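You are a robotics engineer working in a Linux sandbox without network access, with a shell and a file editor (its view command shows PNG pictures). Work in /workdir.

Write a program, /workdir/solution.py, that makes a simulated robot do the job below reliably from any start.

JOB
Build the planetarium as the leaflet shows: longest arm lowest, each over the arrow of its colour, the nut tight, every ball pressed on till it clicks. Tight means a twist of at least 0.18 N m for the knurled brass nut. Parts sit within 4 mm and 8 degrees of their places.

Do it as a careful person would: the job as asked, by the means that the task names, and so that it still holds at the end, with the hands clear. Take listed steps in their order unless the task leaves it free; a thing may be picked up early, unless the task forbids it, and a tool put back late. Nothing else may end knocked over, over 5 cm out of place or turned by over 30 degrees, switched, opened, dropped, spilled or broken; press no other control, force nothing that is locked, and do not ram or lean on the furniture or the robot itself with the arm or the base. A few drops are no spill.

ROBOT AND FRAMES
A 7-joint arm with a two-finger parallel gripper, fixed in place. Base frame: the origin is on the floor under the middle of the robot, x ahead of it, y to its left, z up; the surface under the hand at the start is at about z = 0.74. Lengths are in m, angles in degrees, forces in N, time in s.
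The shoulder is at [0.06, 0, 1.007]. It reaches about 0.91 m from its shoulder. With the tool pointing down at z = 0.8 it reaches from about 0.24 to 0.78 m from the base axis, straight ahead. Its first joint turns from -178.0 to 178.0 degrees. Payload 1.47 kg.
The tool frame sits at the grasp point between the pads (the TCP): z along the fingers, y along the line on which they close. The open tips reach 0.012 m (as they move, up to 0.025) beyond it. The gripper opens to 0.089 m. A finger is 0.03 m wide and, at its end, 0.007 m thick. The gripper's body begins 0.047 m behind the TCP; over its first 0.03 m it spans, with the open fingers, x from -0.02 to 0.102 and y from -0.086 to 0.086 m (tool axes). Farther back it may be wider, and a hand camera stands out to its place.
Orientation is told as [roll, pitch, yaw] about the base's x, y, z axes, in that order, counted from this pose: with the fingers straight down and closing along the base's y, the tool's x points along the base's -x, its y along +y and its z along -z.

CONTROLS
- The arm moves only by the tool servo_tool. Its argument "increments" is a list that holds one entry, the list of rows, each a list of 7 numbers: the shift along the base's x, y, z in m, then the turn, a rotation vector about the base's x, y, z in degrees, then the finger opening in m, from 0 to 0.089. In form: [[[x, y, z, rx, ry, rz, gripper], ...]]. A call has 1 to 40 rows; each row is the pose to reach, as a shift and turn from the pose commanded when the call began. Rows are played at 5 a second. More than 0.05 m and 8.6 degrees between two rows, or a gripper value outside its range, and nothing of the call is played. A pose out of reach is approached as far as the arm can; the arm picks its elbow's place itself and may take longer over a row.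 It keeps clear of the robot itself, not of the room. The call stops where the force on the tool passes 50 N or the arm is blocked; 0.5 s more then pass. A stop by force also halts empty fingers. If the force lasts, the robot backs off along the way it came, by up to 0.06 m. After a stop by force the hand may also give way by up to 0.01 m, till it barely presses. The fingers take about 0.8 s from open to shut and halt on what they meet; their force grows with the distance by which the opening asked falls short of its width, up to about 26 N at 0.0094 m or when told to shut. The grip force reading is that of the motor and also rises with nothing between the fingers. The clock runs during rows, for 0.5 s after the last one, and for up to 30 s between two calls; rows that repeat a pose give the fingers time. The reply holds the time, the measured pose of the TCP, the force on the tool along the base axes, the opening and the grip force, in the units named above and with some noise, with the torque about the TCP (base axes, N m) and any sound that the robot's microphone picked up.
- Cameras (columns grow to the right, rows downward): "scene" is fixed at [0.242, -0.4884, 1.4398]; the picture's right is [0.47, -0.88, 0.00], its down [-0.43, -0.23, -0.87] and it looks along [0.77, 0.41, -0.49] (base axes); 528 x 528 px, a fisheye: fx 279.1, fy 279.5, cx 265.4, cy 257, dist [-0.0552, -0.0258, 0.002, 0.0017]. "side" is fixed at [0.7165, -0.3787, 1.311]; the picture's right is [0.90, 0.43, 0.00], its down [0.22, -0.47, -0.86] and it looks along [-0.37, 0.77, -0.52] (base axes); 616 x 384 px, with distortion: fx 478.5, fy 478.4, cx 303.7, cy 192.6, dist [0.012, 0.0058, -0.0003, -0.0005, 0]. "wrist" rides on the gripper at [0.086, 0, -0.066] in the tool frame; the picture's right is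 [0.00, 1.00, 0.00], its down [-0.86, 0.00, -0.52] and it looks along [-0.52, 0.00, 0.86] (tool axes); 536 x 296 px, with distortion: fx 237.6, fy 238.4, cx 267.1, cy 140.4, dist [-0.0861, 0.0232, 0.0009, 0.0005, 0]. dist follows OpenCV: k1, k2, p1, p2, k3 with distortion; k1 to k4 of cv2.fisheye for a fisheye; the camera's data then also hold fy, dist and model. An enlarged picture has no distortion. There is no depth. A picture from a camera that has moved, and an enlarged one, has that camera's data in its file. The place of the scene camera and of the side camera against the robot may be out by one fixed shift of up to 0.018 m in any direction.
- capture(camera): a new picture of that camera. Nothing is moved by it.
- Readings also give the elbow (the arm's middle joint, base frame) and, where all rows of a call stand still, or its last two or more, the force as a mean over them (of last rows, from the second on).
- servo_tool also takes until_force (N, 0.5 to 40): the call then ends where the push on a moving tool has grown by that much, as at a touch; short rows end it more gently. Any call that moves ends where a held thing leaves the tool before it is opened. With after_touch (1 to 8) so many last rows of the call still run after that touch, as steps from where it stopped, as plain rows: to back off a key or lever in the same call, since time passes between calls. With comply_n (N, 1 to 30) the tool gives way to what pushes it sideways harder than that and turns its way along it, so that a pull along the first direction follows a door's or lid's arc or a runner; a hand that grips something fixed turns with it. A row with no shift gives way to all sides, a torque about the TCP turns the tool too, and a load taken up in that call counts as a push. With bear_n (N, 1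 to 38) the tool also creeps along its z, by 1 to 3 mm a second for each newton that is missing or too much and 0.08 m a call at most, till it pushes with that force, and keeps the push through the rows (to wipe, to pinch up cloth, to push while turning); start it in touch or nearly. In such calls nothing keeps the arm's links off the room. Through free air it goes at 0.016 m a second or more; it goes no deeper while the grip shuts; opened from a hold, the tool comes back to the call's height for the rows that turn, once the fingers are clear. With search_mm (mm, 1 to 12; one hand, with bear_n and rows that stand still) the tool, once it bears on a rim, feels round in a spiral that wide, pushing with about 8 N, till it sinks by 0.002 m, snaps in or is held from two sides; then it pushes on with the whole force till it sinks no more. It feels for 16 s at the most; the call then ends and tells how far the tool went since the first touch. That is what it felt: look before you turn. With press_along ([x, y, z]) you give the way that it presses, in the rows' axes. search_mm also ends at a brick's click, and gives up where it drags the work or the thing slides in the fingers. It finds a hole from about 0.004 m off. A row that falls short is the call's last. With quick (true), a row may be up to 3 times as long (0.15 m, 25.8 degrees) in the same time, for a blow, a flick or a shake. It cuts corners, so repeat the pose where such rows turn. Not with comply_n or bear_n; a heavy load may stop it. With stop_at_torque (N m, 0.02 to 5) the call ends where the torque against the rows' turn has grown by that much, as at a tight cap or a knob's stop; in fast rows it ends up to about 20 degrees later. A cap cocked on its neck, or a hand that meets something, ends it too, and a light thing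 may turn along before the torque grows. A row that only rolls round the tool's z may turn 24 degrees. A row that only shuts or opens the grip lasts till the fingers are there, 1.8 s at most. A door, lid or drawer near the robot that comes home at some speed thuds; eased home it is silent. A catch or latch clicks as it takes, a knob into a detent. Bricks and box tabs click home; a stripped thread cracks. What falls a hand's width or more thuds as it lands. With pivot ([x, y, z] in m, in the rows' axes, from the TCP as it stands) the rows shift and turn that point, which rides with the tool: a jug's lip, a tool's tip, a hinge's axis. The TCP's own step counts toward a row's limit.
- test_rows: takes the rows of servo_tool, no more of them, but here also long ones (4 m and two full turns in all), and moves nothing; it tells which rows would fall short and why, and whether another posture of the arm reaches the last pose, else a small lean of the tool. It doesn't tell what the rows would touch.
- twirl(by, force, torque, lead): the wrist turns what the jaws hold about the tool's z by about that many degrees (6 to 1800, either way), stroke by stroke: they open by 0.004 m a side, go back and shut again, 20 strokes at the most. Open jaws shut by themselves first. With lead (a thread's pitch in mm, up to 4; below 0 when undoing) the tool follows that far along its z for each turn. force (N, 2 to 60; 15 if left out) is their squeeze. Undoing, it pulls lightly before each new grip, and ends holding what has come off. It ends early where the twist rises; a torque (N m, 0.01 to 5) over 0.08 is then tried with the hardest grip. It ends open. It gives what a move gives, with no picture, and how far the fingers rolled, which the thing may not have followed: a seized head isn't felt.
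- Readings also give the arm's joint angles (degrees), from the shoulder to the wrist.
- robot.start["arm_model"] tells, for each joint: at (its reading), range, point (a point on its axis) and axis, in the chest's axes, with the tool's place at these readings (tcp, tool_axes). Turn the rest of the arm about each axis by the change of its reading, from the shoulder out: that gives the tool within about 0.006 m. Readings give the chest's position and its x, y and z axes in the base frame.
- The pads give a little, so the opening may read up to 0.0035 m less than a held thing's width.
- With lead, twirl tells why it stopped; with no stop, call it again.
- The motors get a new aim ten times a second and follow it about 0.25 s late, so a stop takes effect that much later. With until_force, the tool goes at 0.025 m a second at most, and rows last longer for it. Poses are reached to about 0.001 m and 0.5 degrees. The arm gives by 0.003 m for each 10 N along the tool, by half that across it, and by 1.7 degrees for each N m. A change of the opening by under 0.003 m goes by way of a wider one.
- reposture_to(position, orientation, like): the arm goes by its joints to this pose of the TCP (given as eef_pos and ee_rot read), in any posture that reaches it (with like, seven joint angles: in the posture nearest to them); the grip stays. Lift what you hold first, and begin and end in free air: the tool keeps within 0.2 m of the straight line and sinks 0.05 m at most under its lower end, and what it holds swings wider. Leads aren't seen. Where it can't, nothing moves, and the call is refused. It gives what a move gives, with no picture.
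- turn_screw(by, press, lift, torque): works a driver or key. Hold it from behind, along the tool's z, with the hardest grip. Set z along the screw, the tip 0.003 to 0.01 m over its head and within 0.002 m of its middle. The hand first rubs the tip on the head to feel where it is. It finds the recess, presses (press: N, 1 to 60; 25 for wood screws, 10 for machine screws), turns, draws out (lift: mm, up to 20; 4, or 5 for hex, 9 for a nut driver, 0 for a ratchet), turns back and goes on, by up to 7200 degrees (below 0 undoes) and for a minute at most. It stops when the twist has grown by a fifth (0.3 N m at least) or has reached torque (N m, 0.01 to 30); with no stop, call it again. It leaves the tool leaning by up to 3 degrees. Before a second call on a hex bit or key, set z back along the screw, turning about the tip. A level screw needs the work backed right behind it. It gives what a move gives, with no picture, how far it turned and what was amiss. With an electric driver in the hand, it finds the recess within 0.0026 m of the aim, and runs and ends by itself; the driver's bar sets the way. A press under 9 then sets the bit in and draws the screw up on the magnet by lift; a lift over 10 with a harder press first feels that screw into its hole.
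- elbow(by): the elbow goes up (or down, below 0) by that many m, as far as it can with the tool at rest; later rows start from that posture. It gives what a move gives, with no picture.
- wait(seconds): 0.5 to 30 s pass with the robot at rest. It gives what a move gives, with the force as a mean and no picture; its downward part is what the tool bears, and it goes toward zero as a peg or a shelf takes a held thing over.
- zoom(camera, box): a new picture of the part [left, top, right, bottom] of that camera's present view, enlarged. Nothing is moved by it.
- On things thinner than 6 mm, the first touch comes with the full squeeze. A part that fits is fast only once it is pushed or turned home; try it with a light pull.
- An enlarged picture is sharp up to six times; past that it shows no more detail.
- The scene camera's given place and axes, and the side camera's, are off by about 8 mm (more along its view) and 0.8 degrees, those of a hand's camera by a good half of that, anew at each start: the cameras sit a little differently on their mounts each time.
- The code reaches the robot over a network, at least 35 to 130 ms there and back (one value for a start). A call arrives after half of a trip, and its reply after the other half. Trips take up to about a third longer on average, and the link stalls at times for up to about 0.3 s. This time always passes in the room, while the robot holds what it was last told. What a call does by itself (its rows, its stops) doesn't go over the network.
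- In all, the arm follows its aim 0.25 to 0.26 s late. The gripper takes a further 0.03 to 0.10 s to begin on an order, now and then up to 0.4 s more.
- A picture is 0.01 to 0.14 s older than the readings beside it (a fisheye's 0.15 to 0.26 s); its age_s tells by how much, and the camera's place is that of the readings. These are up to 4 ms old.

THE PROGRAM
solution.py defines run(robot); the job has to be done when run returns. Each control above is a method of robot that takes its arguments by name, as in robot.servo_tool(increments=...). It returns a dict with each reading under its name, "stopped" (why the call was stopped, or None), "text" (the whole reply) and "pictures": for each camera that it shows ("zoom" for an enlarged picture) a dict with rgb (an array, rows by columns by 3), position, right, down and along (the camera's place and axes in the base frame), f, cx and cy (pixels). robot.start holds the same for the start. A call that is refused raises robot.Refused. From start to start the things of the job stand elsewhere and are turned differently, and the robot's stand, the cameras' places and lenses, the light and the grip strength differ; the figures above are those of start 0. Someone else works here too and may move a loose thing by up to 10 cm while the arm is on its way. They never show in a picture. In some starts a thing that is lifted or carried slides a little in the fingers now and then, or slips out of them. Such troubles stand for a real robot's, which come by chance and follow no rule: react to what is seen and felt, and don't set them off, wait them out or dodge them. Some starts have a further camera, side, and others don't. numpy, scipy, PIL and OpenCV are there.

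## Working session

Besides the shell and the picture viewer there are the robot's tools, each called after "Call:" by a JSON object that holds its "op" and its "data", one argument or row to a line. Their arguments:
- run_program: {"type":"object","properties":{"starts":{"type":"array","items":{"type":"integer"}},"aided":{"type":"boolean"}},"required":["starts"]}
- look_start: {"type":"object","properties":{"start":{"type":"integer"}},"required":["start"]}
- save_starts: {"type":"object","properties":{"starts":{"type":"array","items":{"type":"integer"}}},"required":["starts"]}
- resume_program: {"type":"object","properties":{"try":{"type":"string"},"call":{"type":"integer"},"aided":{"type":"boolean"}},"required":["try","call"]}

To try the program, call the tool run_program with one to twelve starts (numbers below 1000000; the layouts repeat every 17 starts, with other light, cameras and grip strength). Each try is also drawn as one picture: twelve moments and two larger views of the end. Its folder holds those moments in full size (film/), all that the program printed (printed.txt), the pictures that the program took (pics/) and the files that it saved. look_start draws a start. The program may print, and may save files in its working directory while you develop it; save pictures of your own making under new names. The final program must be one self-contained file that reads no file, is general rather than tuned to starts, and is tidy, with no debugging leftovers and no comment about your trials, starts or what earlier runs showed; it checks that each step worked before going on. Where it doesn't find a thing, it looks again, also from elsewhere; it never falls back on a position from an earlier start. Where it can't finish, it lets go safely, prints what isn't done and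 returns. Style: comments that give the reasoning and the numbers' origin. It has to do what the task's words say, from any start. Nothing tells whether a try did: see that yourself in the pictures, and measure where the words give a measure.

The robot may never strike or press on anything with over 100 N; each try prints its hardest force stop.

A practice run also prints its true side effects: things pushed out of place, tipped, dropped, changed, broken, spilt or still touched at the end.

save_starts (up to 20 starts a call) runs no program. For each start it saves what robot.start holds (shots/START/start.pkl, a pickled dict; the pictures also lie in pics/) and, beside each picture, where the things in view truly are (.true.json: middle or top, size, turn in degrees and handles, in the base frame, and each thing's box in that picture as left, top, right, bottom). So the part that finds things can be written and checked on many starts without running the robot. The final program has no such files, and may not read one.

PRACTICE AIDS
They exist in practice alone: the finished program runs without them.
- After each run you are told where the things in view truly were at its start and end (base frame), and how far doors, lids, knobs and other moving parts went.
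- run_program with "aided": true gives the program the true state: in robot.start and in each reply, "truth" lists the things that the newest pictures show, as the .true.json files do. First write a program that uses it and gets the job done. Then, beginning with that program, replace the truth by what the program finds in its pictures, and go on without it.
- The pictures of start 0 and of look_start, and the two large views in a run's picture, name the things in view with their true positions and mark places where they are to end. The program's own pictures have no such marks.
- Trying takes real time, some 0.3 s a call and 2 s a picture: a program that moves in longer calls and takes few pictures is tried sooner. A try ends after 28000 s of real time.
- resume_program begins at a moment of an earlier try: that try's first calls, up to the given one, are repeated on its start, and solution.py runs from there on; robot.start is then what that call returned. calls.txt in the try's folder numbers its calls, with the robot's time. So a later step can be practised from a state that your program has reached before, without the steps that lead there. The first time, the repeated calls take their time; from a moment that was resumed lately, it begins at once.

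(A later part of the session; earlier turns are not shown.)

```bash
cd /workdir; wc -l src/*.py; ls runs | tail -20; cat src/00_head.py src/10_geometry.py src/15_parts.py
```

```text
     7 src/00_head.py
   124 src/10_geometry.py
   203 src/15_parts.py
   207 src/20_robot.py
   204 src/30_room.py
   295 src/40_camera.py
   166 src/45_map.py
   259 src/50_survey.py
   233 src/55_look.py
   239 src/60_grasp.py
   314 src/70_job.py
    15 src/90_run.py
  2266 total
018_start28
018_start29
018_start31
018_start32
018_start33
018_start43
018_start64
019_start28
019_start31
019_start32
019_start33
019_start43
019_start64
020_start31
022_start36
022_start44
022_start45
022_start49
022_start60
022_start81
"""Builds the planetarium in the order of its leaflet.

Everything is found with the hand camera. Its mounting error is first measured on the
star chart's arrows. A sweep over the table then gives a map of the parts and of what is
in the way. Each part is looked at again just before it is gripped, measured in the hand,
and brought down on its place with a limit on the force.
"""
from itertools import islice, product

import cv2
import numpy as np
from scipy import ndimage
from scipy.spatial.transform import Rotation

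X, Y, Z = np.eye(3)


class Trouble(Exception):
    """A step did not work out; the message says which."""


# ------------------------------------------------------------------ geometry
# Lengths are in mm and angles in degrees; poses are 4 x 4 matrices.

def rot(vector):
    return Rotation.from_rotvec(np.radians(vector)).as_matrix()


def rotvec(matrix):
    return np.degrees(Rotation.from_matrix(matrix).as_rotvec())


def pose(turn=np.eye(3), place=(0, 0, 0)):
    T = np.eye(4)
    T[:3, :3], T[:3, 3] = turn, place
    return T


def inverse(T):
    return pose(T[:3, :3].T, -T[:3, :3].T @ T[:3, 3])


def apply(T, points):
    return np.asarray(points, float) @ T[:3, :3].T + T[:3, 3]


def shifted(T, by):
    return pose(T[:3, :3], T[:3, 3] + by)


def norm(v):
    return np.linalg.norm(v, axis=-1)


def unit(v):
    return v / np.maximum(norm(v), 1e-12)[..., None]


def wrap(angle):
    return (angle + 180) % 360 - 180


def bearing(v):
    return np.degrees(np.arctan2(v[..., 1], v[..., 0]))


def heading(angle):
    a = np.radians(angle)
    return np.stack([np.cos(a), np.sin(a), np.zeros_like(a)], -1)


def angle_between(a, b):
    return np.degrees(np.arccos(np.clip((unit(a) * unit(b)).sum(-1), -1, 1)))


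def tilt_of(T):
    return angle_between(T[:3, 2], Z)


def swing(a, b):
    """The shortest turn that takes direction a to direction b."""
    axis = np.cross(a, b)
    if norm(axis) < 1e-9:
        axis = np.cross(a, X if abs(unit(a)[0]) < 0.9 else Y)
    return rot(unit(axis) * angle_between(a, b))


def apart(A, B):
    """Distance and angle between two poses."""
    return norm(A[:3, 3] - B[:3, 3]), norm(rotvec(B[:3, :3] @ A[:3, :3].T))


def between(A, B, share):
    turn = rot(share * rotvec(B[:3, :3] @ A[:3, :3].T)) @ A[:3, :3]
    return pose(turn, A[:3, 3] + share * (B[:3, 3] - A[:3, 3]))


def pointing_down(yaw, lean=0):
    """Tool axes with the camera on the side opposite to yaw. A positive lean swings
    the hand away from its camera's side, so that the camera looks more steeply down."""
    return rot(yaw * Z) @ rot(lean * Y) @ np.diag([-1., 1., -1.])


def circle(radius, z=0., x=0., y=0., n=48):
    return radius * heading(np.arange(n) * 360 / n) + (x, y, z)


def cylinder(radius, low, high, x=0., y=0.):
    return np.vstack([circle(radius, low, x, y), circle(radius, high, x, y)])


def corners(x0, x1, y0, y1, z0, z1):
    return np.array([[x, y, z] for x in (x0, x1) for y in (y0, y1) for z in (z0, z1)], float)


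def beads(a, b, radius, spacing=None):
    """A rod as a row of spheres (x, y, z, radius), for clearance sums."""
    a, b = np.asarray(a, float), np.asarray(b, float)
    n = int(np.ceil(norm(b - a) / (spacing or radius))) + 1
    return with_radius(np.linspace(a, b, n), radius)


def with_radius(points, radius):
    points = np.atleast_2d(points)
    return np.column_stack([points, np.full(len(points), radius)])


def moved(T, spheres):
    return np.column_stack([apply(T, spheres[:, :3]), spheres[:, 3]])



# ------------------------------------------------------------------ the kit
# Sizes were measured in enlarged pictures. A part has solids (convex point sets, whose
# outlines show in a picture), marks (polygons on its faces) and beads (for clearance).

ARMS = ("blue", "teal", "yellow", "orange", "red", "green", "white", "brown")   # longest first
ARROWS = ("green", "blue", "orange", "white", "teal", "red", "brown", "yellow")  # anticlockwise
RADIUS = {"sun": 24, "red": 9, "green": 11, "white": 10.5, "brown": 8, "moon": 6.5,     # in the leaflet's order
          "blue": 12.5, "teal": 13, "yellow": 16, "orange": 19}
CHART, COLLAR, POST_TOP = 18, 34, 138.5     # heights over the table
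HUB = 12                                    # height of an arm's hub, and of the nut's rim
RISER = 7                                   # thickness of the rod that carries a pin
TRAY_FLOOR, TRAY_RIM = 6, 8.5

# A hue is the red and the blue share of a colour, in per cent; shadows hardly change it.
# These were measured with the white balance that gives the arrows the hues listed here.
ARROW_HUE = {"green": (27.7, 23.6), "blue": (23.6, 48.7), "orange": (54.6, 14), "white": (38, 27.6),
             "teal": (21.5, 36), "red": (60.3, 17.4), "brown": (48, 19.8), "yellow": (48.4, 13)}
ARM_HUE = {"blue": (25, 47), "teal": (24.5, 35), "yellow": (49, 12.7), "orange": (54, 15),
           "red": (65, 14), "green": (26, 22.4), "white": (38.3, 27.3), "brown": (50, 17.5)}
# The balls are patterned, so each has a range of hues.
BALL_HUE = {"sun": ((56, 10), (61, 5)), "orange": ((45, 21), (57.5, 11)), "yellow": ((50.3, 12), (52, 10)),
            "teal": ((25.5, 34), (20, 37)), "blue": ((26.5, 43), (24.4, 46.5)), "green": ((23, 36), (27, 21)),
            "white": ((39.3, 26.5), (41, 24.5)), "red": ((61, 16.5), (67.5, 12.2)),
            "brown": ((48.8, 19.2), (52, 16)), "moon": ((37.8, 28.7), (36.5, 30.2))}
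WOOD, SLATE, PAPER = (43.8, 22.5), (36.3, 31.7), (38.2, 27.8)


class Part:
    """top is the radius and height of the circle by which a part is known from above."""
    pose = None         # on the table or on the model
    grip = None         # in the tool frame, while it is held
    seated = False
    oriented = False    # whether it has been seen which way a ball's stub points
    length = 0          # of an arm's beam
    merit, leads = 1., ()           # how surely it was seen, and where else it may be
    ruled_out = np.empty((0, 4))    # spheres in which a close look did not find it
    shapes, marks = (), ()
    placed = None, None             # the last pose for which the beads were placed, and the result
    roughness = 0.7     # how far its edges may lie off those of the model, in a good fit

    def solids(self, eye):
        return self.shapes

    def cover(self, eye):
        """What of it hides other things."""
        return self.solids(eye)

    def spheres(self):
        if self.placed[0] is not self.pose:
            self.placed = self.pose, moved(self.pose, self.beads)
        return self.placed[1]

    def height(self, turn):
        """Of its origin, when it touches level ground in that attitude."""
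        return -(np.vstack(self.shapes) @ turn[2]).min()

    def holds(self):
        """Where it can be pinched: cost, point, closing direction, width, and how far past the point the tips go."""
        radius, height = self.top
        return [(0, 0.6 * height * Z, heading(yaw), 2 * radius, 6) for yaw in range(0, 180, 15)]


class Chart(Part):
    """The base: origin on the table under the post, x towards the green arrow."""
    name = "star chart"
    arrow = np.array([[56.96, -14.27, CHART], [83.26, 0, CHART], [56.96, 14.27, CHART]])
    beads = with_radius(np.vstack([circle(r, 7, n=r // 2) for r in (22, 37, 52, 67, 80)]), 12)

    def __init__(self):
        self.marks = [self.arrow @ rot(45 * k * Z).T for k in range(8)]


class Post(Part):
    name = "post"
    shapes = (cylinder(22, CHART, 26), cylinder(14, CHART, COLLAR),
              corners(-5, 5, -5, 5, COLLAR, 126.4), cylinder(4, 126, POST_TOP))
    beads = np.vstack([beads((0, 0, COLLAR), (0, 0, 123), 7, 4), beads((0, 0, 128), (0, 0, POST_TOP - 3), 4),
                       with_radius(circle(13, 24, n=10), 10)])

    def __init__(self, chart):
        self.chart = chart

    @property
    def pose(self):
        return self.chart.pose


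class Arm(Part):
    """Origin in the middle of the hub's underside, x along the beam."""

    def __init__(self, colour):
        self.name, self.colour, self.level = colour + " arm", colour, ARMS.index(colour)
        self.length, self.hue, self.top = 146 - 15 * self.level, ARM_HUE[colour], (14, HUB)
        self.arrow = 45 * ARROWS.index(colour)
        # The risers bring all planets' pins to one height. A pin is given by its foot.
        self.pins = {colour: np.array([self.length, 0, 100. - HUB * self.level])}
        hub, beam = cylinder(14, 0, HUB), corners(10, self.length + 5, -5, 5, 1, 7)
        self.shapes = [hub, beam]
        self.beads = [with_radius(circle(8, 6, n=10), 6.5)]
        self.beads += [beads((14, y, 4), (self.length + 3, y, 4), 3.5, 5) for y in (-2, 2)]
        if colour == "green":
            self.pins["moon"] = np.array([self.length, 29, 44.])
            self.shapes.append(corners(self.length - 5, self.length + 5, 0, 34, 1, 7))
            self.beads.append(beads((self.length, 0, 4), (self.length, 30, 4), 5.3, 4))
        for x, y, z in self.pins.values():
            self.shapes += [cylinder(RISER / 2, 7, z, x, y),
                            np.vstack([cylinder(1.75, z, z + 4.8, x, y), circle(0.8, z + 6, x, y)])]
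            self.beads.append(beads((x, y, 7), (x, y, z + 3), 3.8))
        self.beads = np.vstack(self.beads)
        # The square hole is cut so that the arm points along its arrow.
        self.marks = [circle(5.2 * 2 ** 0.5, HUB, n=4) @ rot((45 - self.arrow) * Z).T]

    def holds(self):
        """The hub is best: it gives the deepest hold, and a push from the post goes straight through it.
        The others are for an arm that lies far out, among other things or on its side."""
        holds = [(abs(turn) / 60, 8 * Z, heading(90 + turn), 28, 6.8) for turn in (0, 20, -20, 40, -40)]
        holds += [(1, (r, 0, 6), Y, 10, 5) for r in (47, 31, 70, 96, 125) if r < self.length - 4]
        holds += [(2, (x, y, min(z - 1, 24)), heading(turn), RISER, 6) for x, y, z in self.pins.values()
                  for turn in range(0, 180, 30)]
        return holds + [(1, (0, 0, 6), Z, HUB, 10)]


class Nut(Part):
    """Origin in the middle of its underside."""
    name, hue, top, roughness = "nut", ((51.3, 12), (55, 7.6)), (15, HUB), 1.6     # it is fluted
    pins = {"sun": np.array([0, 0, 19.5])}
    shapes = (cylinder(14.7, 0, HUB), cylinder(6, HUB, 19.5), cylinder(1.75, 19.5, 24.5))
    beads = np.vstack([with_radius(circle(8.5, 6, n=10), 7), with_radius((0, 0, 18), 7)])


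class Ring(Part):
    """Origin in the middle of its underside."""
    name, hue, top = "ring", (43, 22.5), (28, 4)
    shapes = (cylinder(28, 0, 4),)
    marks = (circle(16.5, 4),)
    beads = with_radius(circle(24, 2, n=30), 4.5)


class Ball(Part):
    """Origin at the centre; the stub with the hole points along -z, once that has been seen."""

    def __init__(self, colour):
        self.colour, self.radius, self.hue = colour, RADIUS[colour], BALL_HUE[colour]
        self.top = (self.radius, 0)
        self.name = colour if colour in ("sun", "moon") else colour + " planet"
        self.depth = np.sqrt(self.radius ** 2 - 25) + 4     # from the centre to the stub's end
        self.shapes = [cylinder(5, -self.depth, 4 - self.depth)]
        self.beads = np.array([[0, 0, 0, self.radius], [0, 0, 4 - self.depth, 5]])
        self.flange = []
        if colour == "yellow":                              # has a flange for the ring
            self.flange = [(18.5, 4, 60, -2)]
            self.shapes.append(cylinder(18.5, -5, -3))
            self.top = (17.5, 0)
            self.beads = np.vstack([self.beads, with_radius(circle(15.5, -4, n=16), 3)])

    def solids(self, eye):
        share = (self.radius / norm(eye)) ** 2
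        limb = circle(self.radius * np.sqrt(1 - share), n=72) @ swing(Z, eye).T + share * eye
        return [limb] + self.shapes if self.oriented else [limb]

    def height(self, turn):
        return max(self.radius, super().height(turn))

    def holds(self):
        """Best is to close across the stub's axis, so that leaning the hand can right the ball.
        The other holds serve only to bring it out of a tight spot."""
        radius, below = self.flange[0][:2] if self.flange else (self.radius, 0)
        up = self.pose[2, :3]
        ways = [heading(yaw) for yaw in range(0, 180, 15)] if norm(up[:2]) < 0.17 else [
            rot(turn * up) @ unit(np.cross(Z, up)) for turn in (0, 8, -8, 20, -20, 35, -35, 50, -50)]
        return [(6 * abs(way[2]), -below * Z, way, 2 * radius, min(0.5 * self.radius + 3, 10)) for way in ways
                if abs(way[2]) < 0.7]


class Tray(Part):
    """A shallow tray; origin on the table under its middle, x along its longer side."""

    def __init__(self, name, width, pegs):
        self.name, self.half = name, np.array([145, width / 2])
        x, y = self.half
        self.marks = [np.array([[-x, -y, 8], [x, -y, 8], [x, y, 8], [-x, y, 8]])]
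        self.beads = np.reshape([[(x, y, 8, 6.5), (x, y, 17, 2.5)] for x, y in pegs], (-1, 4))


class Leaflet(Part):
    """Origin in the middle of its lower edge; it leans back along y."""
    name = "leaflet"
    slope = np.array([0, np.cos(np.radians(62)), np.sin(np.radians(62))])
    marks = (np.array([-205 * X, 205 * X, 205 * X + 300 * slope, -205 * X + 300 * slope]),)
    beads = with_radius(np.arange(-210, 211, 15)[:, None] * X + 12 * np.cross(slope, X), 15)
    beads = (beads + np.outer(np.arange(10, 311, 15), [*slope, 0])[:, None]).reshape(-1, 4)

    def cover(self, eye):
        return [self.marks[0] * (1.06, 1, 1)]


class Cloth(Part):
    pose = np.eye(4)

    def __init__(self, name, spheres):
        self.name, self.beads = name, spheres
```

```bash
cd /workdir; cat src/20_robot.py src/30_room.py
```

```text
# ------------------------------------------------------------------ the robot

OPEN = 89.
# The hand camera's nominal place in the tool frame (columns: right, down, along).
MOUNT = pose(rot(-31.09 * Y) @ rot(90 * Z), (86.4, 0, -66.3))


def finger_reach(gap):
    """How far the tips lie beyond the TCP: each finger swings on 55 mm links,
    which gives the stated 12 mm when open and 25 mm at most."""
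    return np.sqrt(55 ** 2 - (gap / 2 - 9) ** 2) - 30


def hand_boxes(gap):
    """The hand as boxes (x0, x1, y0, y1, z0, z1) in the tool frame, from the stated
    sizes and from pictures of it. The first four are the fingers."""
    g, tip = gap / 2, finger_reach(gap)
    elbow = 54 + 0.36 * gap
    side = [(-16, 16, g, g + 7, tip - 42, tip), (-10, 10, g + 7, g + 14, tip - 42, tip - 11),
            (-17, 17, min(g, 14), g + 22, -60, tip - 40), (-17, 17, g + 22, g + 36, -70, tip - 52),
            (-10, 10, 40, elbow, -100, tip - 58)]
    boxes = [b for x0, x1, y0, y1, z0, z1 in side
             for b in ((x0, x1, y0, y1, z0, z1), (x0, x1, -y1, -y0, z0, z1))]
    return np.array(boxes + [
        (-22, 31, -53, 53, -77, -47), (-38, 38, -53, 53, -150, -77),     # body
        (-57, -25, -19, 19, -118, -76),                                  # box on its back
        (68, 104, -16, 16, -86, -48),                                    # camera
        (55, 75, -7, 7, -106, -78), (35, 55, -7, 7, -125, -95),          # its stick
        (-48, 48, -55, 55, -290, -150)], float)                          # wrist


class Chain:
    """The arm's kinematics, from robot.start, for many postures at once."""

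    def __init__(self, start):
        model = start["arm_model"]
        chest = pose(np.array(start["chest axes"]).T, 1000 * np.array(start["chest position"]))
        self.points = apply(chest, 1000 * np.array(model["point"]))
        self.axes = unit(np.array(model["axis"]) @ chest[:3, :3].T)
        self.at = np.array(model["at"], float)
        self.tool = chest @ pose(rot(rotvec(np.array(model["tool_axes"]).T)),
                                 1000 * np.array(model["tcp"]))
        self.shoulder = self.points[0]
        # Plans keep 10 degrees off every stop. They also keep the elbow bent and the
        # wrist short of straight, where the joints would have to race.
        self.low, self.high = np.array(model["range"], float).T + [[10], [-10]]
        self.low[3], self.low[5] = 28, 8

    def forward(self, joints):
        """Tool poses, and each joint's point and axis."""
        n = len(joints)
        R, p = np.tile(np.eye(3), (n, 1, 1)), np.zeros((n, 3))
        points, axes = np.empty((n, 7, 3)), np.empty((n, 7, 3))
        turns = rot(((joints - self.at)[..., None] * self.axes).reshape(-1, 3)).reshape(n, 7, 3, 3)
        for j, (point, axis) in enumerate(zip(self.points, self.axes)):
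            points[:, j], axes[:, j] = R @ point + p, R @ axis
            R = R @ turns[:, j]
            p = points[:, j] - R @ point
        T = np.tile(np.eye(4), (n, 1, 1))
        T[:, :3, :3], T[:, :3, 3] = R, p
        return T @ self.tool, points, axes

    def solve(self, goals, near=None):
        """Joint angles for each tool pose, with the elbow as upright as may be,
        and whether the pose is reached."""
        goals = np.asarray(goals).reshape(-1, 4, 4)
        if near is None:
            q = np.tile([0., 10, 0, 100, 0, 70, 0], (len(goals), 1))
            q[:, 0] = bearing(goals[:, :3, 3] - 250 * goals[:, :3, 2] - self.shoulder)
            upright = np.array([swing(T[:3, 2], -Z) @ T[:3, 0] for T in goals])
            q[:, 6] = wrap(q[:, 0] - bearing(upright))
        else:
            q = np.broadcast_to(near, (len(goals), 7))
        q = np.clip(q, self.low, self.high)
        for step in range(24):
            T, points, axes = self.forward(q)
            # 4 mm count as much as one degree.
            miss = np.hstack([(goals[:, :3, 3] - T[:, :3, 3]) / 4,
                              rotvec(goals[:, :3, :3] @ T[:, :3, :3].transpose(0, 2, 1))])
            J = np.concatenate([np.cross(axes, T[:, None, :3, 3] - points) * np.pi / 720, axes], 2)
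            slope = (J @ miss[..., None])[..., 0]
            pull = 3e-3 if step < 17 else 0
            slope[:, 2] -= pull * q[:, 2]
            held = ((q <= self.low) & (slope < 0)) | ((q >= self.high) & (slope > 0))
            damping = 2e-3 + 1e4 * held + pull * (np.arange(7) == 2)
            H = J @ J.transpose(0, 2, 1) + damping[:, :, None] * np.eye(7)
            change = np.linalg.solve(H, slope[..., None])[..., 0]
            change /= np.maximum(1, np.abs(change).max(1, keepdims=True) / 20)
            q = np.clip(q + change, self.low, self.high)
        return q, norm(miss) < 0.15

    @staticmethod
    def strain(joints):
        """0 for an easy posture; grows with a swung elbow, a stretched arm or a flat wrist."""
        q = np.atleast_2d(joints)
        return (np.abs(q[:, 2]) / 40 + np.maximum(0, 45 - q[:, 3]) / 20
                + np.maximum(0, 25 - q[:, 5]) / 15 + np.maximum(0, np.abs(q[:, 6]) - 140) / 40
                + np.maximum(0, q[:, 3] - 160) / 15)


class Hand:
    """The robot's controls, in absolute poses."""

    def __init__(self, robot):
        self.robot = robot
        self.chain = Chain(robot.start)
        self.heard = ""
        self.note(robot.start)
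        self.aim = self.pose.copy()     # what the robot takes to be the commanded pose
        self.opening = OPEN

    def note(self, reply):
        turn = Rotation.from_euler("xyz", reply["ee_rot"], degrees=True).as_matrix()
        self.pose = pose(turn @ pointing_down(0), 1000 * np.array(reply["eef_pos"]))
        self.joints = np.array(reply["joint angles"], float)
        self.gap = 1000 * reply["finger_gap"]
        self.force = np.array(reply.get("mean force", reply["force"]), float)
        self.stopped = reply["stopped"] or ""
        self.text = reply["text"]
        self.heard += self.text.partition("heard:")[2].partition("\n")[0]

    def heard_snap(self):
        return "snap" in self.heard or "click" in self.heard

    def rows(self, poses):
        return [[[*map(float, (T[:3, 3] - self.aim[:3, 3]) / 1000),
                  *map(float, rotvec(T[:3, :3] @ self.aim[:3, :3].T)),
                  float(self.opening / 1000)] for T in poses]]

    def play(self, poses, opening=None, rest=1, **options):
        """Go through the poses, five a second. False if the robot stopped short."""
        if opening is not None:
            self.opening = float(np.clip(opening, 0, OPEN))
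        poses = list(poses) + [poses[-1]] * rest
        while poses:
            # A row is a turn from the call's start, so a call stays well under half a turn.
            far = [i for i, T in enumerate(poses) if apart(self.aim, T)[1] > 165]
            count = min([40] + far)
            now, poses = poses[:count], poses[count:]
            self.note(self.robot.servo_tool(increments=self.rows(now), **options))
            short = self.stopped or "out of reach" in self.text
            if short or "bear_n" in options:
                self.aim = self.pose.copy()
                return not short
            self.aim = now[-1].copy()
        return True

    def line(self, goal, step=20., opening=None, rest=1, **options):
        """A straight move, step mm a row."""
        distance, angle = apart(self.aim, goal)
        n = max(1, int(np.ceil(max(distance / step, angle / 7))))
        poses = [between(self.aim, goal, (i + 1) / n) for i in range(n)]
        return self.play(poses, opening, rest, **options)

    def reposture(self, goal, joints):
        """Go by the joints. A wide swing is made in parts, as the robot allows 0.2 m off the chord."""
        count = int(np.abs(joints - self.joints)[0] / 70) + 1
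        postures = np.linspace(self.joints, joints, count + 1)[1:]
        for T, like in zip([*self.chain.forward(postures)[0][:-1], goal], postures):
            angles = Rotation.from_matrix(T[:3, :3] @ pointing_down(0)).as_euler("xyz", degrees=True)
            try:
                self.note(self.robot.reposture_to(position=(T[:3, 3] / 1000).tolist(),
                                                  orientation=angles.tolist(), like=like.tolist()))
            except self.robot.Refused:
                return False
            log("  reposture", self.joints, np.abs(like - self.joints).max())
            self.aim = self.pose.copy() if self.stopped else T.copy()
            if self.stopped:
                return False
        return True

    def grip(self, opening):
        return self.play([self.aim], opening, rest=2)

    def twirl(self, **how):
        self.note(self.robot.twirl(**how))
        self.aim, self.opening = self.pose.copy(), self.gap

    def settle(self, goal, within, tries=6):
        """The joints stick and slip by some 0.5 mm at the tool, so close in on the
        goal by its reading; within is the sideways error that will do."""
        for _ in range(tries):
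            miss = goal[:3, 3] - self.pose[:3, 3]
            distance, angle = apart(self.pose, goal)
            if norm(miss[:2]) < within and distance < within + 0.8 and angle < 0.5:
                return True
            self.trim(0.7)
            self.line(goal, 5)
        return False

    def trim(self, share):
        """At rest in free air, a steady gap between aim and reading is an error of the aim."""
        self.aim = between(self.aim, self.pose, share)

    def wait(self, seconds=0.5):
        self.note(self.robot.wait(seconds=seconds))

    def reaches(self, poses):
        """The robot's own verdict on a path."""
        picks = np.unique(np.linspace(0, len(poses) - 1, min(len(poses), 12)).round().astype(int))
        try:
            reply = self.robot.test_rows(increments=self.rows([poses[i] for i in picks]))
        except self.robot.Refused:
            return True
        return "would fall short" not in reply["text"]


# ------------------------------------------------------------------ clearance and paths

class Room:
    """What is known to stand on the table, as spheres, and how far the hand keeps from it."""

    def __init__(self, hand):
        self.hand = hand
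        self.table = 740.       # as stated; measured once the star chart is found
        self.fog = 150.         # until the table is mapped, anything might stand this high
        self.trays = []
        self.things = {}        # name: anything with a spheres() method
        self.load = None        # spheres of the held part, in the tool frame
        foot = hand.chain.shoulder * (1, 1, 0)
        self.column = beads(foot + 700 * Z, foot + 1020 * Z, 75, 40)

    def spheres(self, skip=()):
        return np.vstack([self.column] + [t.spheres() for name, t in self.things.items()
                                          if name not in skip and t.pose is not None])

    def ground(self, points):
        """The height of the table or tray under each point."""
        points = np.asarray(points, float)
        height = np.full(points.shape[:-1], self.table)
        for tray in self.trays:
            inward = (tray.half - np.abs(apply(inverse(tray.pose), points)[..., :2])).min(-1)
            height = height + np.where(inward > 7, TRAY_FLOOR, TRAY_RIM) * (inward > -1.5)
        return height

    def clearance(self, poses, gap, skip=(), load=None, tips=0., horizon=30.):
        """For each tool pose, the least distance of hand and load to anything (up to
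        horizon). The fingertips may come nearer to the floor by tips."""
        poses = np.asarray(poses).reshape(-1, 4, 4)
        boxes = hand_boxes(gap)
        middle, half = (boxes[:, ::2] + boxes[:, 1::2]) / 2, (boxes[:, 1::2] - boxes[:, ::2]) / 2
        points = (middle[:, None] + half[:, None] * corners(-1, 1, -1, 1, -1, 1)).reshape(-1, 3) @ poses[:, :3, :3].transpose(0, 2, 1)
        points += poses[:, None, :3, 3]
        height = points[..., 2] - self.ground(points) - self.fog
        height[:, :16] += tips
        least = np.minimum(height.min(1), horizon)
        spheres = self.spheres(skip)
        for i, T in enumerate(poses):
            local = (spheres[:, :3] - T[:3, 3]) @ T[:3, :3]
            near = (np.abs(local - (23, 0, -132)) - spheres[:, 3:] < np.add((81, 87, 158), horizon)).all(1)
            if near.any():
                beyond = np.abs(local[near, None] - middle) - half
                distance = norm(np.maximum(beyond, 0)) + np.minimum(beyond.max(-1), 0)
                least[i] = min(least[i], (distance.min(1) - spheres[near, 3]).min())
            if load is not None:
                low, high = load[:, :3].min(0), load[:, :3].max(0)
                reach = spheres[:, 3:] + load[:, 3].max() + horizon
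                near = ((local > low - reach) & (local < high + reach)).all(1)
                if near.any():
                    distance = norm(local[near, None] - load[:, :3]) - load[:, 3] - spheres[near, 3:]
                    least[i] = min(least[i], distance.min())
                world = apply(T, load[:, :3])
                least[i] = min(least[i], (world[:, 2] - load[:, 3] - self.ground(world) - self.fog).min())
        return least

    def arm_clearance(self, joints):
        """The same for the forearm and wrist links, which are about 100 mm thick."""
        points = self.hand.chain.forward(np.atleast_2d(joints))[1]
        share = np.linspace(0.3, 1, 5)[:, None]
        links = points[:, 3, None] * (1 - share) + points[:, 5, None] * share
        spheres = self.spheres()[len(self.column):]
        spheres = spheres[spheres[:, 2] + spheres[:, 3] > self.table + 60]
        least = links[..., 2].min(1) - self.table
        if len(spheres):
            least = np.minimum(least, (norm(links[:, :, None] - spheres[:, :3]) - spheres[:, 3]).min((1, 2)))
        return least - 70

    def raised(self, T, joints, height):
        """Reachable poses over a pose, with their postures. Where the reach demands it,
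        they are drawn in or point more outward."""
        if T[2, 3] >= height - 5:
            return [(T, joints)]
        inward = unit((self.hand.chain.shoulder - T[:3, 3]) * (1, 1, 0))
        tries = [pose(rot(lean * np.cross(Z, inward)) @ T[:3, :3], T[:3, 3] + (height - T[2, 3]) * Z + d * inward) for d, lean in (
            (0, 0), (15, 0), (0, 8), (30, 0), (0, 16), (50, 0), (25, 16), (75, 0), (110, 0), (-30, 0), (-60, 0))]
        return [(A, q) for A, q, ok in zip(tries, *self.hand.chain.solve(tries, joints)) if ok][:3]

    def passes(self, legs, gap, load, ends):
        """Whether straight legs keep 20 mm from everything. Less will do straight over an end
        that is itself closer; ends are given as (pose, clearance)."""
        for A, B in legs:
            path = np.array(straight(A, B))
            need = np.full(len(path), 20.)
            for end, room in ends:
                way = path[:, :3, 3] - end[:3, 3]
                need = np.minimum(need, min(room, 6) - 2 + 0.02 * norm(way) + 0.3 * norm(way[:, :2]))
            if (self.clearance(path, gap, load=load, horizon=20) < need).any():
                return False
        return True

    def way_out(self, T, gap, load):
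        """The corners of a way from a pose to one with open air over it: a short rise and
        a level move, if it is under a beam of the model. None if there is no such way."""
        room = self.clearance(T, gap, load=load)[0]
        if self.passes([(T, shifted(T, 220 * Z))], gap, load, [(T, room)]):
            return []
        for far in (20, 45, 75, 110, 160):
            found = []
            for up in (0, 10, 25):
                A = shifted(T, up * Z)
                for B in (shifted(A, far * heading(yaw)) for yaw in range(0, 360, 24)):
                    if self.clearance(straight(B, shifted(B, 220 * Z))[::2], gap, load=load, horizon=8).min() > min(room + up, 7):
                        rooms = self.clearance(straight(T, A) + straight(A, B, 5), gap, load=load, horizon=15)
                        if rooms.min() > min(room - 0.5, 3):
                            found.append((rooms.mean(), A, B))
            for _, A, B in sorted(found, key=lambda entry: -entry[0])[:4]:
                if (self.hand.chain.solve([B, shifted(B, 40 * Z)])[1].all()
                        and self.passes([(B, shifted(B, 220 * Z))], gap, load, [(B, self.clearance(B, gap, load=load)[0])])):
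                    return [A, B]
        return None

    def route(self, goal, joints, gap, by_joints):
        """The lowest clear way to the goal, as the pose to rise to, the pose to sink from and
        the posture there. A crossing by the joints is less exact than rows and keeps 35 mm."""
        hand, load = self.hand, self.load
        ends = [(T, self.clearance(T, g, load=load)[0]) for T, g in ((hand.aim, hand.gap), (goal, gap))]
        tops = []
        # The fingers take their new opening only once the hand is up.
        for (T, _), q, g in zip(ends, (hand.joints, joints), (hand.gap, max(gap, hand.gap))):
            heights = [T[2, 3]] + [h for h in self.table + np.arange(80, 401, 40) if h > T[2, 3] + 15]
            clear = [(top for top in self.raised(T, q, height) if self.passes([(T, top[0])], g, load, ends)) for height in heights]
            tops.append([top for choices in clear for top in islice(choices, 1)])
        for (A, qa), (B, qb) in sorted(product(*tops), key=lambda pair: pair[0][0][2, 3] + pair[1][0][2, 3]):
            if by_joints:
                crossing = hand.chain.forward(np.linspace(qa, qb, int(np.abs(qb - qa).max() / 2.5) + 2))[0]
                clear = all(self.clearance(some, hand.gap, load=load, horizon=40).min() >= 35
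                            for some in (crossing[[0, -1]], crossing[::5], crossing))
            else:
                clear = self.passes([(A, B)], max(gap, hand.gap), load, ends)
            if clear:
                return A, B, qb
        return None

    def travel(self, goal, opening=None, rest=2):
        """Bring the hand to a pose, with that opening if it is empty.
        False if there is no way or the move was stopped."""
        hand = self.hand
        opening = opening if self.load is None else None
        out, into = self.way_out(hand.aim, hand.gap, self.load), self.way_out(goal, opening or hand.gap, self.load)
        if into is None:
            log("no way into", goal[:3, 3])
            return False
        if out or into:
            log("  ways", [T[:3, 3] - hand.aim[:3, 3] for T in out or []], [T[:3, 3] - goal[:3, 3] for T in into])
        stops = into[::-1] + [goal]
        return (all(hand.line(T, 10, until_force=8) for T in out or []) and self.cross(stops[0], opening, rest)
                and all(hand.line(T, 10, rest=rest, until_force=8) for T in stops[1:]))

    def cross(self, goal, opening, rest):
        hand = self.hand
        joints, ok = hand.chain.solve(goal)
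        near, near_ok = hand.chain.solve(goal, hand.joints)
        if near_ok[0] and (not ok[0] or hand.chain.strain(near)[0] < hand.chain.strain(joints)[0] + 0.7):
            joints, ok = near, near_ok
        if not ok[0]:
            log("no IK for", goal[:3, 3])
            return False
        # In straight moves the elbow drifts and the wrist can't unwind, so long ones go by the joints.
        swivel = np.abs(joints[0] - hand.joints)
        far = swivel[[0, 2, 4]].max() > 35 or swivel[6] > 130 or apart(hand.aim, goal)[0] > 300
        step = 45 if self.load is None else 36
        for by_joints in (far, not far):
            way = self.route(goal, joints[0], opening or hand.gap, by_joints)
            if way is None:
                continue
            A, B, posture = way
            up, down = paced(hand.aim, A, step), paced(B, goal, step) or [goal]
            # The arm rounds off corners, so it pauses before it sinks among things.
            over = paced(A, B, step) + [B] * int(B[2, 3] > goal[2, 3] + 5)
            if by_joints:
                if up and not hand.play(up, rest=0):
                    return False
                if hand.reposture(B, posture):
                    return hand.play(down, opening, rest)
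                if hand.stopped:
                    return False
            elif hand.reaches(up + over + down):
                if up and opening not in (None, hand.opening):
                    return hand.play(up, rest=0) and hand.play(over + down, opening, rest)
                return hand.play(up + up[-1:] + over + down, opening, rest)
        log("no way to", goal[:3, 3])
        return False


def straight(A, B, step=12):
    distance, angle = apart(A, B)
    shares = np.linspace(0, 1, int(max(distance / step, angle / 3)) + 2)
    if angle < 1e-6:
        return [shifted(A, share * (B - A)[:3, 3]) for share in shares]
    return [between(A, B, share) for share in shares]


def paced(A, B, step):
    """Rows from one pose to another, within the robot's limits per row and eased at both ends."""
    distance, angle = apart(A, B)
    if distance < 0.01 and angle < 0.01:
        return []
    n = int(np.ceil(max(distance / step, angle / 8) + 1))
    speed = np.minimum(1, np.minimum(np.arange(n) + 1, n - np.arange(n)) / 2)
    return [between(A, B, share) for share in np.cumsum(speed) / speed.sum()]
```

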